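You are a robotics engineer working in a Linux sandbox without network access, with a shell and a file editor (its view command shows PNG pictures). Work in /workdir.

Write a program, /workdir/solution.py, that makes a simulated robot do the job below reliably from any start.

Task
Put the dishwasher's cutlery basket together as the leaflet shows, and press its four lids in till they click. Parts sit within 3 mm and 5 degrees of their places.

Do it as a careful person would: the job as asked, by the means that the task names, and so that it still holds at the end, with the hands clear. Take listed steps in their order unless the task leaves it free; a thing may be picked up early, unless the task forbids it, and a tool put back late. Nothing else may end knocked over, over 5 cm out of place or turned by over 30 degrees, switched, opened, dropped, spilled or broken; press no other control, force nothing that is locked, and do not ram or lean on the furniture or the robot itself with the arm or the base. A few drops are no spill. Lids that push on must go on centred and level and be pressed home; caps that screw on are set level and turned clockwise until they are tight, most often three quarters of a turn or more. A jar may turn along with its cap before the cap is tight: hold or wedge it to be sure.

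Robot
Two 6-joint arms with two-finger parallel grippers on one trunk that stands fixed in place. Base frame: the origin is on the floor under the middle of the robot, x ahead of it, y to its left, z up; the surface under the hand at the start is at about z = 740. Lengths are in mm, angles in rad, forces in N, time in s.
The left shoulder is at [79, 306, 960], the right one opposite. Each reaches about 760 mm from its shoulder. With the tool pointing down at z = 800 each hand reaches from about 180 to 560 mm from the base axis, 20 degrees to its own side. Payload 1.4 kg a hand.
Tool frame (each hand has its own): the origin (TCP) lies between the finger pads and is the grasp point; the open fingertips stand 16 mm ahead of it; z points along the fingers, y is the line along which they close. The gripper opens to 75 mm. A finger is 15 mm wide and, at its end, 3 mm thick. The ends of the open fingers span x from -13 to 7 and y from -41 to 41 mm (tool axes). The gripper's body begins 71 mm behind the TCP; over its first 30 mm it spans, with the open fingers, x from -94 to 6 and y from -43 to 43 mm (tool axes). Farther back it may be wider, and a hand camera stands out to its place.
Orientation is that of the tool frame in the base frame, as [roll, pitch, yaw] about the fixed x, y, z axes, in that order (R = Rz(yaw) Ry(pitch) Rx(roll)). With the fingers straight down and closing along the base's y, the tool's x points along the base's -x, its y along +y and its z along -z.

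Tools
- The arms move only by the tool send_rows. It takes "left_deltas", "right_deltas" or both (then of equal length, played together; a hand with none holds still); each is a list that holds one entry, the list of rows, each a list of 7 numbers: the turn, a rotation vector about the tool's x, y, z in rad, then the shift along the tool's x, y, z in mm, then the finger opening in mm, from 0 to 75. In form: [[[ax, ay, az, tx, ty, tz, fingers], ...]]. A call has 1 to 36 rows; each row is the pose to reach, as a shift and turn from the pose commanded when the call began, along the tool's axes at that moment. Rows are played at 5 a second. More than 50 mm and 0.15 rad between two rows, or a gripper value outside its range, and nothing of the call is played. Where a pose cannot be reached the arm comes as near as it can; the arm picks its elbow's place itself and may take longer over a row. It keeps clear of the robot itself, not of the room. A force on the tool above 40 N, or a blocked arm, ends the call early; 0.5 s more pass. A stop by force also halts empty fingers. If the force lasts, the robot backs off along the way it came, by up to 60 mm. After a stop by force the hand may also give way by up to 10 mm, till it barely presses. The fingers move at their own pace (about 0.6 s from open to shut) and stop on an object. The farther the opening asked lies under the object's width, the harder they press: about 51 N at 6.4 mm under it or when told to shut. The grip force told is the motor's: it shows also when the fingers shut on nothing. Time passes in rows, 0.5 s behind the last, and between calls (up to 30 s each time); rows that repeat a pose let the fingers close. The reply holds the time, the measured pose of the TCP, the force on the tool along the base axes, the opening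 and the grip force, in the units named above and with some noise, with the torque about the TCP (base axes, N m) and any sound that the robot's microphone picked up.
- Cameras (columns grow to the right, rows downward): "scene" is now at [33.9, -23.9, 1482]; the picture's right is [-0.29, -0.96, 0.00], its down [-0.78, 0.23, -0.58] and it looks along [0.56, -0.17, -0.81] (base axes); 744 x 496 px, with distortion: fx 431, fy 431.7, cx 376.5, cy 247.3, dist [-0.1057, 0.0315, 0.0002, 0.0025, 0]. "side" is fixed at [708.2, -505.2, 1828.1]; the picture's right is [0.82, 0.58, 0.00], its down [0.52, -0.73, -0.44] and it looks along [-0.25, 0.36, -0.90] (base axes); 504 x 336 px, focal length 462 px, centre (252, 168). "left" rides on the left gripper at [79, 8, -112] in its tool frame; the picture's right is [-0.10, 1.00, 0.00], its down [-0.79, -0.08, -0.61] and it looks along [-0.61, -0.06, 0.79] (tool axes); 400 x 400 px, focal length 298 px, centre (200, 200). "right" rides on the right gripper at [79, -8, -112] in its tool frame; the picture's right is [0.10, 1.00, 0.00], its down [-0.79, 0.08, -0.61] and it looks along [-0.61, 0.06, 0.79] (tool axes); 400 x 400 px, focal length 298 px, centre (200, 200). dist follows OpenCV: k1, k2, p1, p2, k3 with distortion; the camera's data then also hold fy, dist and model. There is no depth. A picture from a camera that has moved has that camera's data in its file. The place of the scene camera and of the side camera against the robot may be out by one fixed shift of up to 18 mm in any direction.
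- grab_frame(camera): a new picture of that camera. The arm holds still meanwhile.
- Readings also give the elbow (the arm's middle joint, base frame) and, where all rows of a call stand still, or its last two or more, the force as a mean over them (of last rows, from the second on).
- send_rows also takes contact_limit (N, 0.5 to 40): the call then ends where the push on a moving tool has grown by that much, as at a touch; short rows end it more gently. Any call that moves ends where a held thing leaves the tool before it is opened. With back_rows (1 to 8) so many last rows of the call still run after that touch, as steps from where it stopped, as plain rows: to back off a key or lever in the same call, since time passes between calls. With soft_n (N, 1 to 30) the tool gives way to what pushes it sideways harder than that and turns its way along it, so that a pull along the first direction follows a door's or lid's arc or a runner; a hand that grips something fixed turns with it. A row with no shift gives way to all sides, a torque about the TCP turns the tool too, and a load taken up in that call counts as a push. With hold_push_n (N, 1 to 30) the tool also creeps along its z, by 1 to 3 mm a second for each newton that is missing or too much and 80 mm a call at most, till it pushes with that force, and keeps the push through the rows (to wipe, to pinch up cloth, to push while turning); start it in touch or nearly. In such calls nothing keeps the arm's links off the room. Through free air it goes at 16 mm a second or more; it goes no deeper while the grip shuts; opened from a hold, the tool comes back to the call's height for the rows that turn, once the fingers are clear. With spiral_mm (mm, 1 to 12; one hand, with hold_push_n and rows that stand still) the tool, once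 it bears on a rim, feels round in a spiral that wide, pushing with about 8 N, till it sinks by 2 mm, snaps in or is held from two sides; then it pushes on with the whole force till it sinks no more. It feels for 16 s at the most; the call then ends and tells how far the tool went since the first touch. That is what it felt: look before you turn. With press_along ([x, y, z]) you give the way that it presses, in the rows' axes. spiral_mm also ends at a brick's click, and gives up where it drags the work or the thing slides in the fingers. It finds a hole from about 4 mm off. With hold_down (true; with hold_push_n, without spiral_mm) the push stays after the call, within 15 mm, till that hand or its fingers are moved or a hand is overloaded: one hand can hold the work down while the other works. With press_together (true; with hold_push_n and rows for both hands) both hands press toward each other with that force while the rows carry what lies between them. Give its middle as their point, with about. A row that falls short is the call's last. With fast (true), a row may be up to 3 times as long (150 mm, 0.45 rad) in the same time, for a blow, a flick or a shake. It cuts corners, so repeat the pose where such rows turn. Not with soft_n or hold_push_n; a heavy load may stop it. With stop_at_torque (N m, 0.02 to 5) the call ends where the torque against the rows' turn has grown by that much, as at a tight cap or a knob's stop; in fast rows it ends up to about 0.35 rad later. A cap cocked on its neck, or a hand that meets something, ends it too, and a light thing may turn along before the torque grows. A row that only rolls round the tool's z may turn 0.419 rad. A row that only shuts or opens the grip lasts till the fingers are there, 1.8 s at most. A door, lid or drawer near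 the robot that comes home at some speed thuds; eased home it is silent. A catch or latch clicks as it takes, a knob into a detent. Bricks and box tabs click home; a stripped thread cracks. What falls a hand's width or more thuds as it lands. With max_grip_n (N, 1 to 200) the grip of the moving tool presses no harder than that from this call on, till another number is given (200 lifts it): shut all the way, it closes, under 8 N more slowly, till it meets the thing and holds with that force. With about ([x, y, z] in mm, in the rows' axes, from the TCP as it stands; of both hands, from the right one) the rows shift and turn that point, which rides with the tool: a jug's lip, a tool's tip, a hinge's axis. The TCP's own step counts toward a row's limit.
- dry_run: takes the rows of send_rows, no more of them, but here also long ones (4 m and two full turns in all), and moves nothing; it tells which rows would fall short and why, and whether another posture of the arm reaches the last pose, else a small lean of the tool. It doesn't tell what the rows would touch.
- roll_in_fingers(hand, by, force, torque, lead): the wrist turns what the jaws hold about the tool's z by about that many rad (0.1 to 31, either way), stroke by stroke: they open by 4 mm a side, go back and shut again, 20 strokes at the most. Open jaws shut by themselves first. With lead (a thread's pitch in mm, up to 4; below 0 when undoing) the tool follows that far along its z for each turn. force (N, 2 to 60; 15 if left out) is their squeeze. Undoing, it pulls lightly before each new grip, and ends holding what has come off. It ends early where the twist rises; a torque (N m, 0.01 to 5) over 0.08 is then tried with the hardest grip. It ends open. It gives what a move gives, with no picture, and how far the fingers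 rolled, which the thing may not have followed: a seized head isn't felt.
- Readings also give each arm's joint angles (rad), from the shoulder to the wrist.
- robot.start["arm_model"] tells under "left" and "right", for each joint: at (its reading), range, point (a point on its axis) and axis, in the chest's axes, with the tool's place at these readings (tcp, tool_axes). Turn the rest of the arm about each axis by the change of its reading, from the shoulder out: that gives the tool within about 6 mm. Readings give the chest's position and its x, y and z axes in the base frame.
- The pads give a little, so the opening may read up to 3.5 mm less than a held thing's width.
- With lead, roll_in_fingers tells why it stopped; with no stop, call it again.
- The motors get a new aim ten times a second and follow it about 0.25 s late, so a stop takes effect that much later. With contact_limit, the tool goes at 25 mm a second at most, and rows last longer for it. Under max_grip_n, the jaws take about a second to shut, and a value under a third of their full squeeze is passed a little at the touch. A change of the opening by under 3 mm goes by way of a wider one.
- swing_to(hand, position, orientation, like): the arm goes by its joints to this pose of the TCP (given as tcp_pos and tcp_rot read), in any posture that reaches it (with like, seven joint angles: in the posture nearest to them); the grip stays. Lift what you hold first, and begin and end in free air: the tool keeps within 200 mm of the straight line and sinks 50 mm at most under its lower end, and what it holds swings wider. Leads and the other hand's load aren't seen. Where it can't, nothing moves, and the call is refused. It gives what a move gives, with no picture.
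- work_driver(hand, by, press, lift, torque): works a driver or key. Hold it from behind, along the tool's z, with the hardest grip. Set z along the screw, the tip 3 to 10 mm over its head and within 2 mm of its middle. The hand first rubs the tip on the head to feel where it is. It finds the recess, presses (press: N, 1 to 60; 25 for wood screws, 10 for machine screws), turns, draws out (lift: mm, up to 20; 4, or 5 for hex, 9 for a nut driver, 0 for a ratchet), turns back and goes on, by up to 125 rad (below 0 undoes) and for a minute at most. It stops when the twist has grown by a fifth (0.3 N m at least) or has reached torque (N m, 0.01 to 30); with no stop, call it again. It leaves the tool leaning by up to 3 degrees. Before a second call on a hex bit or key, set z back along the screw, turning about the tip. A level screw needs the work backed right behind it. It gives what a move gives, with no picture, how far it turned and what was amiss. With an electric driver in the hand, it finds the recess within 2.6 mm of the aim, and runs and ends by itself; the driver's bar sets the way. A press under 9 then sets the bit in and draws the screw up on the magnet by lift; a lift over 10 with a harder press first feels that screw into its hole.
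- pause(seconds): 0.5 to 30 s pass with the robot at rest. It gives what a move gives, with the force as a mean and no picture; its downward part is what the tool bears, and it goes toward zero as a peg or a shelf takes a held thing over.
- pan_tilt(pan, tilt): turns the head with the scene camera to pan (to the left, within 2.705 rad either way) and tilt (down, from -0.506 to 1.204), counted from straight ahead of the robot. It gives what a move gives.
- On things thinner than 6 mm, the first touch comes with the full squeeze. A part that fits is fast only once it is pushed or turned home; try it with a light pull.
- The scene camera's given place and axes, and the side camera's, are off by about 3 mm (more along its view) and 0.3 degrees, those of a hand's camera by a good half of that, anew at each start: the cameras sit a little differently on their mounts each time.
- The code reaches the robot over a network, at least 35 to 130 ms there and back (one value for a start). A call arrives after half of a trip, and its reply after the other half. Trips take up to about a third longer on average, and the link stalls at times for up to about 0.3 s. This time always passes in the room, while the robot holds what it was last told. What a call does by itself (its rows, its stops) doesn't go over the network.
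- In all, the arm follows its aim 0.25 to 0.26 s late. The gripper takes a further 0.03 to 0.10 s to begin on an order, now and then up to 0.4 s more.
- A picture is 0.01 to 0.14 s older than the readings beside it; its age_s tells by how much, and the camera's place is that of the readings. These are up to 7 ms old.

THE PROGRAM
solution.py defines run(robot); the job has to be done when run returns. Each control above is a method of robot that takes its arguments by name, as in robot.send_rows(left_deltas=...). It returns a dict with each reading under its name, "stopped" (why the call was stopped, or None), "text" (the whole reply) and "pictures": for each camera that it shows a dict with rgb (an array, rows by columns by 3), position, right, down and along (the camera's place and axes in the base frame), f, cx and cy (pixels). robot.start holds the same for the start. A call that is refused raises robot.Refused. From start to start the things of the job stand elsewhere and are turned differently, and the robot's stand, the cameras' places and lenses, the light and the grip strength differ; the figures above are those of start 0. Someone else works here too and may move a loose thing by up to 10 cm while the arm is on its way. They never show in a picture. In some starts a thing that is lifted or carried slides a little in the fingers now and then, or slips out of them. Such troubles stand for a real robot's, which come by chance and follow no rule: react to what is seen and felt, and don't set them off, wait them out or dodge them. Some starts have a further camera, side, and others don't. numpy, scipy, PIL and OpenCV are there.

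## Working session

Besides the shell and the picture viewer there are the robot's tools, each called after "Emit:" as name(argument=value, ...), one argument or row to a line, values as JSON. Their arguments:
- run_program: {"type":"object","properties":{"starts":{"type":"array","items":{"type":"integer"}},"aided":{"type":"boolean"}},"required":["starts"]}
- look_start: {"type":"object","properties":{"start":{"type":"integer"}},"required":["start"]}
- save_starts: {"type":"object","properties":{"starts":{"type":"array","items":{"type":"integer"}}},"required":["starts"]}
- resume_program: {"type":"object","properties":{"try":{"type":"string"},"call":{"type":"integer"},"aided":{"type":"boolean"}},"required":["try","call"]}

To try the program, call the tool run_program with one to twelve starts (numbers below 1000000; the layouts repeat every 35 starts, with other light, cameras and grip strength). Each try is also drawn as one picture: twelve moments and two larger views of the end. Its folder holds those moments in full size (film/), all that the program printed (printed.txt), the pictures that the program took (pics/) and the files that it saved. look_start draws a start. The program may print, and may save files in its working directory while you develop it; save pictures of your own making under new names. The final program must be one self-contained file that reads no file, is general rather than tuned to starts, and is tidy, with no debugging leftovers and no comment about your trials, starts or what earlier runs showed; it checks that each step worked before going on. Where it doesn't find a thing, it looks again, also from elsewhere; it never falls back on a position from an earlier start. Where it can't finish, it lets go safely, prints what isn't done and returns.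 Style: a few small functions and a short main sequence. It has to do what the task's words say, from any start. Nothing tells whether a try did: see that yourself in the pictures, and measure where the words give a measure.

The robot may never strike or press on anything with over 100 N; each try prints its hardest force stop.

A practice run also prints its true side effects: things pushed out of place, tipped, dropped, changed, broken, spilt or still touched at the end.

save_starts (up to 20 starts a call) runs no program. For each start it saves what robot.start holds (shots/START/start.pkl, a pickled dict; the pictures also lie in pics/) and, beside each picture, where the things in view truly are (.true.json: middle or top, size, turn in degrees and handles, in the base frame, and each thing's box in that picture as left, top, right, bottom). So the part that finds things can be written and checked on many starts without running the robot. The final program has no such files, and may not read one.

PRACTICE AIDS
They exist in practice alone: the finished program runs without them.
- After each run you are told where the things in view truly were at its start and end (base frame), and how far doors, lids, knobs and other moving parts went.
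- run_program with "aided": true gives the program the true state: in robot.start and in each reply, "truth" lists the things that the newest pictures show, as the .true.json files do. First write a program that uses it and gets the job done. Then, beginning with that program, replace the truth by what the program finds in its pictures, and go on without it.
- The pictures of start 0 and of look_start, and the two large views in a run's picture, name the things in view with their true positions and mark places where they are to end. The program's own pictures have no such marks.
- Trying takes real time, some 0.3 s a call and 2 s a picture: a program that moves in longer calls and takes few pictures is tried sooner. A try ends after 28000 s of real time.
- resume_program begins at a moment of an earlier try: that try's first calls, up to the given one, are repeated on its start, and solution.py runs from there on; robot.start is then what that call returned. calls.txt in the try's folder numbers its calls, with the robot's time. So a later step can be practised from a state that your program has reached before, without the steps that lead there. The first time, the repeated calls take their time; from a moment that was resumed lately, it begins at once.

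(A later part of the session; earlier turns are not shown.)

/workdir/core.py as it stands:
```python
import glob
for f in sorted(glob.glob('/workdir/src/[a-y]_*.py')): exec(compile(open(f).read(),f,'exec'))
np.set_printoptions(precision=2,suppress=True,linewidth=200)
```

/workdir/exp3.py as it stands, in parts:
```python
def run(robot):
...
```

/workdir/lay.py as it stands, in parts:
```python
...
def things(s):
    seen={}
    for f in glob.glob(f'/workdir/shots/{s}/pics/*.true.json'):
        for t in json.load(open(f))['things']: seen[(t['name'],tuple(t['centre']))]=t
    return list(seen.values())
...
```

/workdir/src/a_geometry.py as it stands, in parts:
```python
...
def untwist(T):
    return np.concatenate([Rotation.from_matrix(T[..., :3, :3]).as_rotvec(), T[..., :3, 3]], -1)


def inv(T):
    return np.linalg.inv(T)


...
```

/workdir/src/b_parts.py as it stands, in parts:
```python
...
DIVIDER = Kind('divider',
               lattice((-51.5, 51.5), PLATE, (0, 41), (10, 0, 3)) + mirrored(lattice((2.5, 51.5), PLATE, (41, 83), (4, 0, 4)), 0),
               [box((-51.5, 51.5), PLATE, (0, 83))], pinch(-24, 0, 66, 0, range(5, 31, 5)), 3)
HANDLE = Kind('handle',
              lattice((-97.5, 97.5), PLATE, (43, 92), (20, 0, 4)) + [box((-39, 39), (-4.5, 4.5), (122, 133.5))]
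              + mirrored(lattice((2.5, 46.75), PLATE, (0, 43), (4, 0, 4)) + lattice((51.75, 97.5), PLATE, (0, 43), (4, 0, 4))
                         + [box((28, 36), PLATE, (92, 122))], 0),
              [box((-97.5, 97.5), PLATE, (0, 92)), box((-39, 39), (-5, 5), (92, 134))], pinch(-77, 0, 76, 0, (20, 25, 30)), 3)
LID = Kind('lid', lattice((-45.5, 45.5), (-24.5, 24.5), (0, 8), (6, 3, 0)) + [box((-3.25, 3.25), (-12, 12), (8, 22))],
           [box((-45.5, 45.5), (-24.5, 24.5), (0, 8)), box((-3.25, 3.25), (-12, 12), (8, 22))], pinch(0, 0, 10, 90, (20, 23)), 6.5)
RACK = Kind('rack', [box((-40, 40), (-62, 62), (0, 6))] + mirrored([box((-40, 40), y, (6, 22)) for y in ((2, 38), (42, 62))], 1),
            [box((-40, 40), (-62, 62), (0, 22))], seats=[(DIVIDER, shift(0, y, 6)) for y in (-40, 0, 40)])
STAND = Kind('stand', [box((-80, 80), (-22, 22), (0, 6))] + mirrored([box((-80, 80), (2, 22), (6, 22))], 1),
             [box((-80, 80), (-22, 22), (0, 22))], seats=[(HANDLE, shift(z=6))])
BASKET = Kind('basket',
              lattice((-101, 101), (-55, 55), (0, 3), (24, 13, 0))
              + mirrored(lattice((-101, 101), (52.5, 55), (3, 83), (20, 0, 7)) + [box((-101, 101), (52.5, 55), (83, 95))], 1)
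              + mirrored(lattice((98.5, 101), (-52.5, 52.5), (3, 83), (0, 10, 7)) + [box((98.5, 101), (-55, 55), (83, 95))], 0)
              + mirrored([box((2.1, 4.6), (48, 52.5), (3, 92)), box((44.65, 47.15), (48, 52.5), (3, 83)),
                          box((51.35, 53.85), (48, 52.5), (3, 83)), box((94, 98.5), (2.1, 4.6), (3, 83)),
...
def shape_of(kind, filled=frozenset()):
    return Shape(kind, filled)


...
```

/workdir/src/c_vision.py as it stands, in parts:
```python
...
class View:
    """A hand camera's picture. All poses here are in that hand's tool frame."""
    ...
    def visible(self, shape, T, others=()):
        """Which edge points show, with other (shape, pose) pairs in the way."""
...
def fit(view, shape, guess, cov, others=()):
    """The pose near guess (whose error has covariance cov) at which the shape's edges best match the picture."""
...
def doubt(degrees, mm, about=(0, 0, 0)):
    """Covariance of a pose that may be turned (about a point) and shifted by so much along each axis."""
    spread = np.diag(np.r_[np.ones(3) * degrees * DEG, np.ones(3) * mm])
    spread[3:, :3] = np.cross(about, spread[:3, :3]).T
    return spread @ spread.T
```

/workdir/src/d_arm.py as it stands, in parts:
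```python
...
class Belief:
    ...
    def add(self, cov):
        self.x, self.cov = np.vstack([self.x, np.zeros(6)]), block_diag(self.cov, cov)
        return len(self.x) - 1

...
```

View /workdir/v/lay.png

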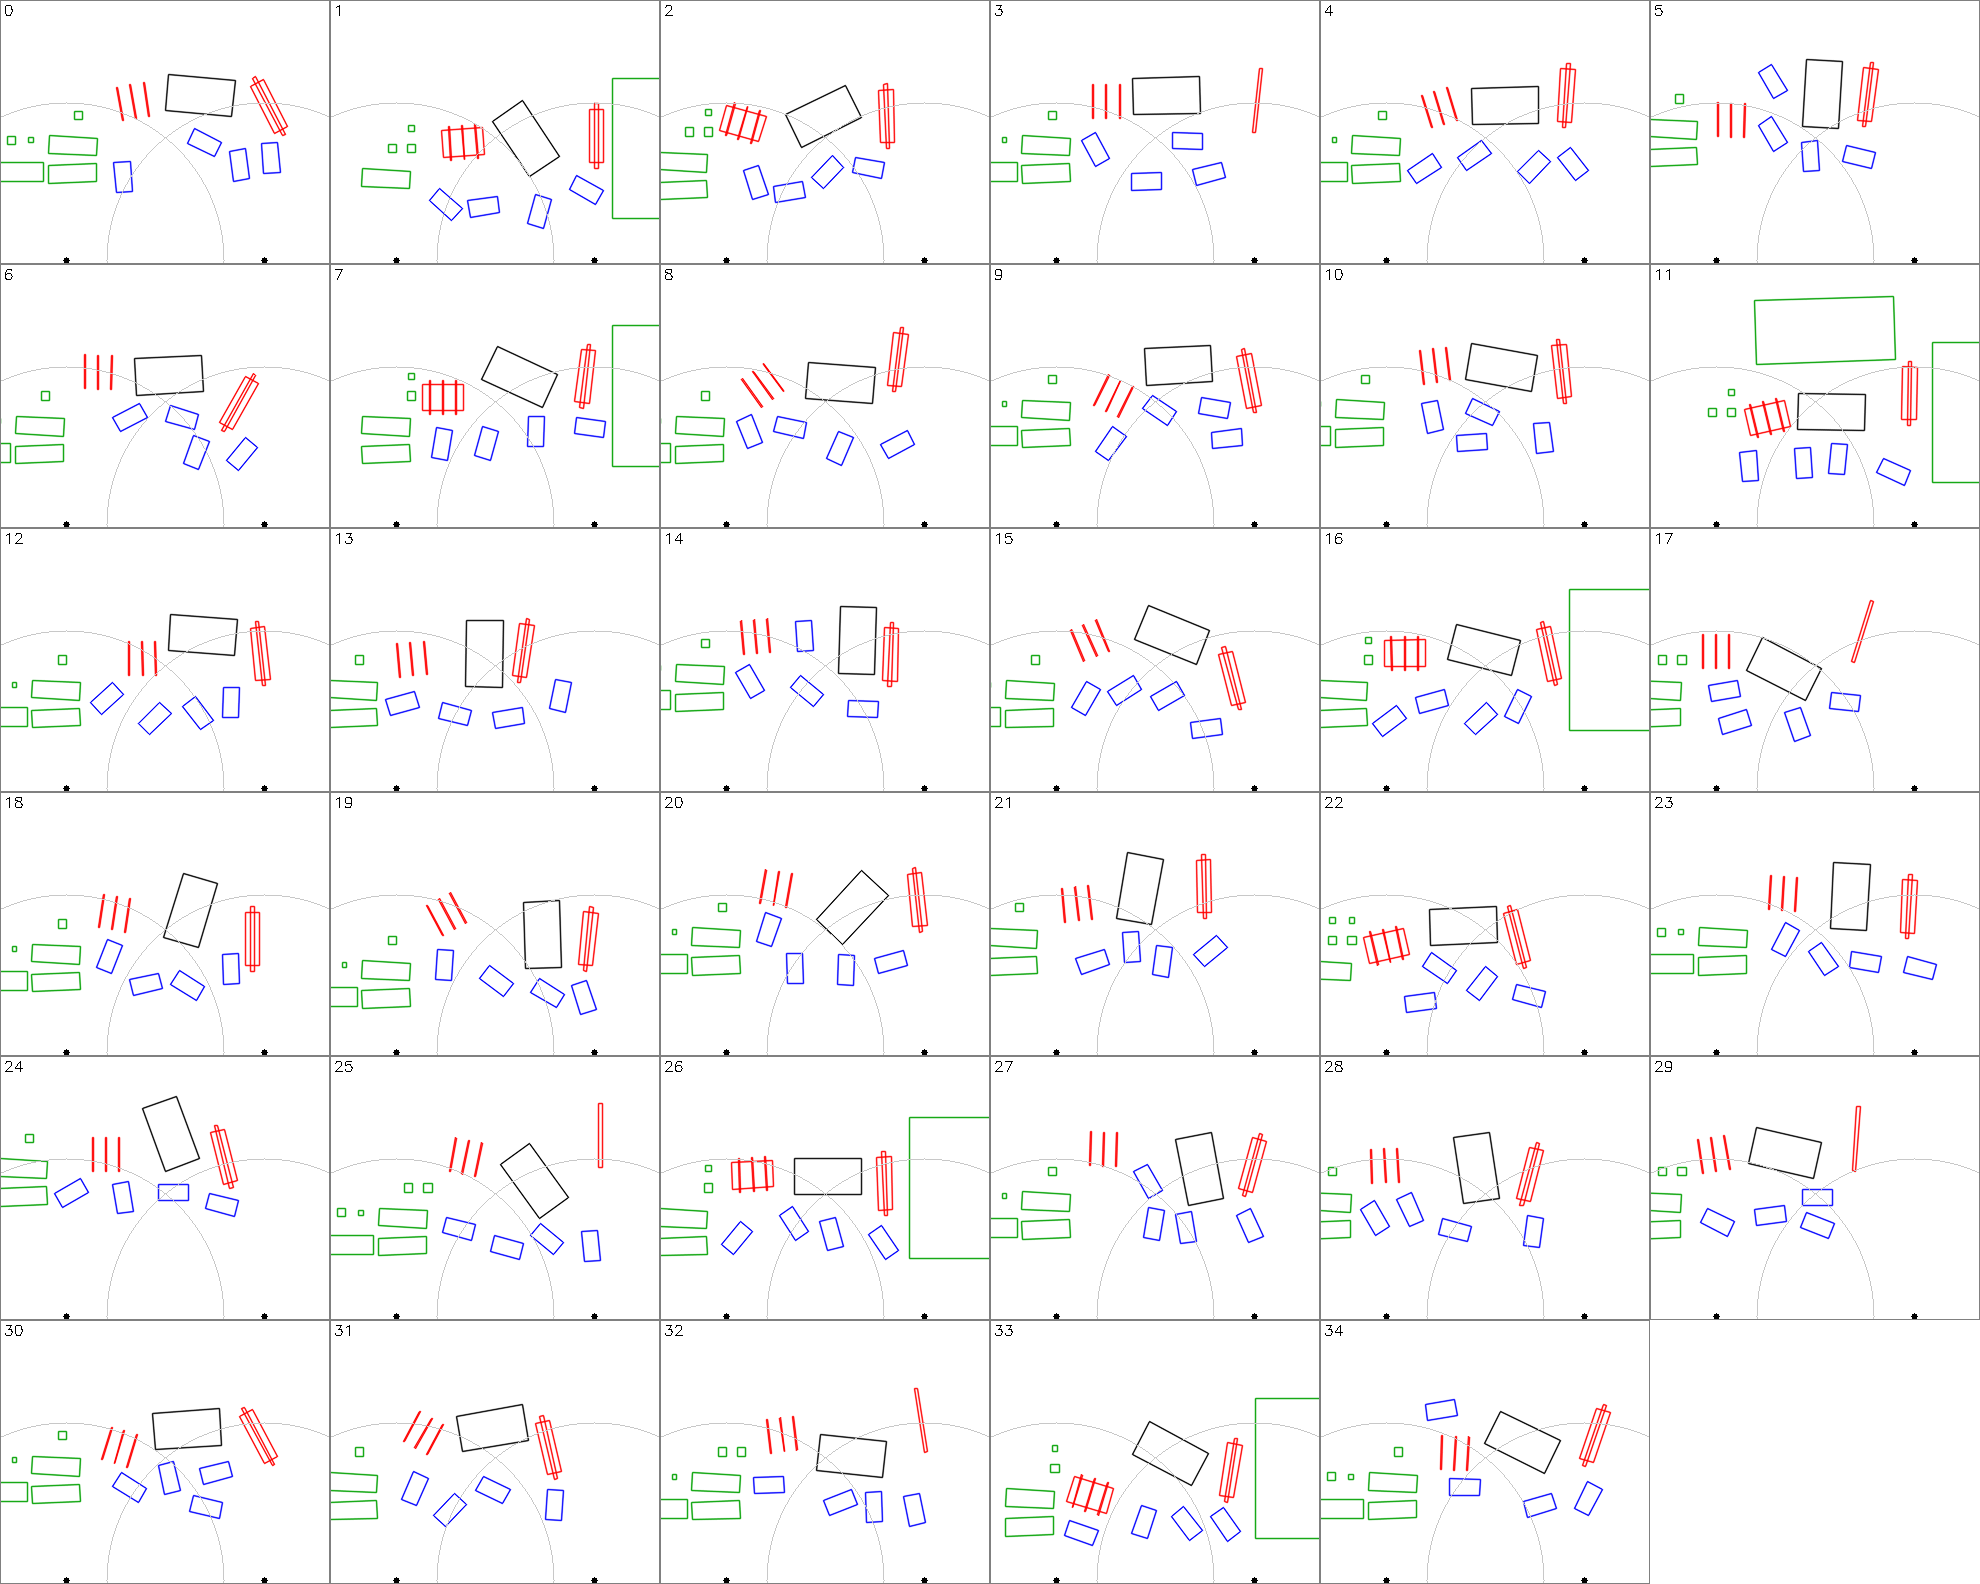

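View /workdir/start0/pics/000_scene.png

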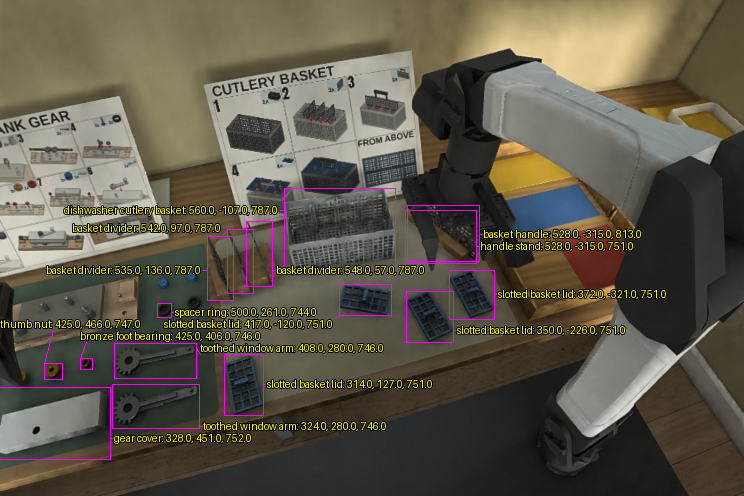

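```bash
cd /workdir && cat > t5.py <<'E'
from core import *
import pickle,time,glob,cProfile,pstats
K={k.name:k for k in (BASKET,RACK,STAND,LID,DIVIDER,HANDLE)}
fs=sorted(glob.glob('runs/012_start11/o*.pkl'))
print(len(fs))
st=pickle.load(open('shots/11/start.pkl','rb'))
pic=dict(st['pictures']['left'])
data=[]
for f in fs[8::5]:
    rgb,mount,w,items,load,grip=pickle.load(open(f,'rb'))
    pic['rgb']=rgb
    data.append((dict(pic),mount,w,items))
    shape_of(BASKET,items[0][1])
def go():
  for pic,mount,w,items in data:
    v=View(pic,mount,w)
    n,fl,T=items[0]
    sh=shape_of(K[n],fl)
    t=time.time()
    r=fit(v,sh,T,doubt(.5,2))
    print(len(sh.points),len(v.visible(sh,T)),round(r.score,1),round(r.quality,2),round(time.time()-t,2),untwist(inv(T)@r.pose)*([57]*3+[1]*3))
cProfile.run('go()','/tmp/p');pstats.Stats('/tmp/p').sort_stats('cumtime').print_stats(14)
E
python3 t5.py 2>&1 | cut -c1-150
```

```text
62
30752 9243 70.4 0.34 0.25 [-0.15 -0.08 -0.02 -0.02 -0.41  0.86]
30752 8584 127.6 0.41 0.25 [-0.07 -0.01  0.02 -0.05 -0.31  0.46]
33714 9965 68.8 0.31 0.24 [ 0.  0. -0.  0. -0.  0.]
33714 9971 161.3 0.43 0.32 [-0.03 -0.09 -0.02  0.06 -0.08  0.23]
36702 8917 62.5 0.32 0.23 [ 0.09 -0.17 -0.14  0.42 -0.42  0.3 ]
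36702 8054 136.2 0.46 0.28 [ 0.01 -0.14 -0.01  0.11 -0.08  0.21]
39664 9438 38.9 0.27 0.39 [-0.16  0.26  0.05 -0.66 -0.35 -0.35]
39664 7883 47.7 0.29 0.3 [-0.03  0.05  0.01 -1.48 -0.14 -2.09]
46744 4661 2.9 0.02 0.19 [-0.08  0.07 -0.22  0.84  0.17  0.25]
48233 4401 3.1 0.02 0.22 [-0.01 -0.05 -0.02 -1.15 -0.02 -0.19]
48233 10193 9.8 0.03 0.61 [-0.6  -0.07  0.27  1.24  0.93  2.09]
Tue Dec 22 04:37:54 2026    /tmp/p

         125302 function calls (125129 primitive calls) in 3.381 seconds

   Ordered by: cumulative time
   List reduced from 248 to 14 due to restriction <14>

   ncalls  tottime  percall  cumtime  percall filename:lineno(function)
        1    0.000    0.000    3.380    3.380 {built-in method builtins.exec}
        1    0.000    0.000    3.380    3.380 <string>:1(<module>)
        1    0.001    0.001    3.380    3.380 /workdir/t5.py:14(go)
       11    0.003    0.000    2.845    0.259 /workdir/src/c_vision.py:116(fit)
       57    0.005    0.000    1.585    0.028 /workdir/src/c_vision.py:120(polish)
       33    0.045    0.001    1.478    0.045 /workdir/src/c_vision.py:42(visible)
       66    0.894    0.014    1.336    0.020 /workdir/src/c_vision.py:5(hidden)
  270/165    0.000    0.000    0.990    0.006 {built-in method builtins.max}
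       46    0.000    0.000    0.990    0.022 /workdir/src/c_vision.py:136(<genexpr>)
       79    0.385    0.005    0.977    0.012 /workdir/src/c_vision.py:54(profiles)
       79    0.041    0.001    0.799    0.010 /workdir/src/c_vision.py:77(climb)
     1808    0.628    0.000    0.658    0.000 /workdir/src/c_vision.py:83(judge)
     5721    0.205    0.000    0.205    0.000 {method 'reduce' of 'numpy.ufunc' objects}
```

```bash
cd /workdir && python3 - <<'E'
from lay import things
seen=set()
for s in (1,7,11,16,26,33,0,5):
    for t in things(s):
        if t['name'] not in seen or 'leaflet' in t['name']:
            seen.add(t['name']); print(s,t['name'],t['centre'],t['size'],t['yaw'],t.get('foot_top_z'))
E
grep -n "" runs/012_start11/calls.txt | sed -n 1,12p | cut -c1-200; ls runs/012_start11 | head -30
```

```text
1 dishwasher cutlery basket [430.0, -94.0, 787.0] [202.0, 110.0, 95.0] 34.0 [740.0, 835.0]
1 basket divider [415.0, 136.0, 787.0] [103.0, 3.0, 83.0] 4.0 [746.0, 829.0]
1 basket handle [438.0, -308.0, 813.0] [195.0, 10.0, 134.0] 0.0 [746.0, 880.0]
1 slotted basket lid [209.0, -135.0, 751.0] [91.0, 49.0, 22.0] -16.0 [740.0, 762.0]
1 handle stand [438.0, -308.0, 751.0] [160.0, 44.0, 22.0] 0.0 [740.0, 762.0]
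1 divider stand [418.0, 96.0, 751.0] [80.0, 124.0, 22.0] 4.0 [740.0, 762.0]
1 spacer ring [400.0, 253.0, 744.0] [25.0, 25.0, 8.0] -90.0 [740.0, 748.0]
1 bamboo linen tray [400.0, -505.0, 762.0] [300.0, 426.0, 45.0] -90.0 [740.0, 785.0]
1 track shoe [460.0, 253.0, 746.0] [18.0, 18.0, 13.0] -90.0 [740.0, 753.0]
1 toothed window arm [308.0, 330.0, 746.0] [146.0, 53.0, 13.0] -93.0 [740.0, 753.0]
11 leaflet [649.0, -30.0, 873.0] [420.0, 193.0, 265.0] -88.0 [740.0, 1005.0]
0 gear cover [328.0, 451.0, 752.0] [168.0, 59.0, 24.0] -90.0 [740.0, 764.0]
0 bronze foot bearing [425.0, 406.0, 746.0] [15.0, 15.0, 12.0] -90.0 [740.0, 752.0]
0 thumb nut [425.0, 466.0, 747.0] [24.0, 24.0, 14.0] -90.0 [740.0, 754.0]
1:1 4.4 s send_rows
2:2 7.2 s send_rows
3:3 10.9 s send_rows
4:4 11.0 s grab_frame
5:5 15.6 s send_rows
6:6 15.7 s grab_frame
7:7 21.8 s send_rows
8:8 21.9 s grab_frame
9:9 25.5 s send_rows
10:10 29.1 s send_rows
11:11 29.3 s grab_frame
12:12 32.9 s send_rows
calls.txt
film
film.png
o01.pkl
o01.png
o02.pkl
o02.png
o03.pkl
o03.png
o04.pkl
o04.png
o05.pkl
o05.png
o06.pkl
o06.png
o07.pkl
o07.png
o08.pkl
o08.png
o09.pkl
o09.png
o10.pkl
o10.png
o11.pkl
o11.png
o12.pkl
o12.png
o13.pkl
o13.png
o14.pkl
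```

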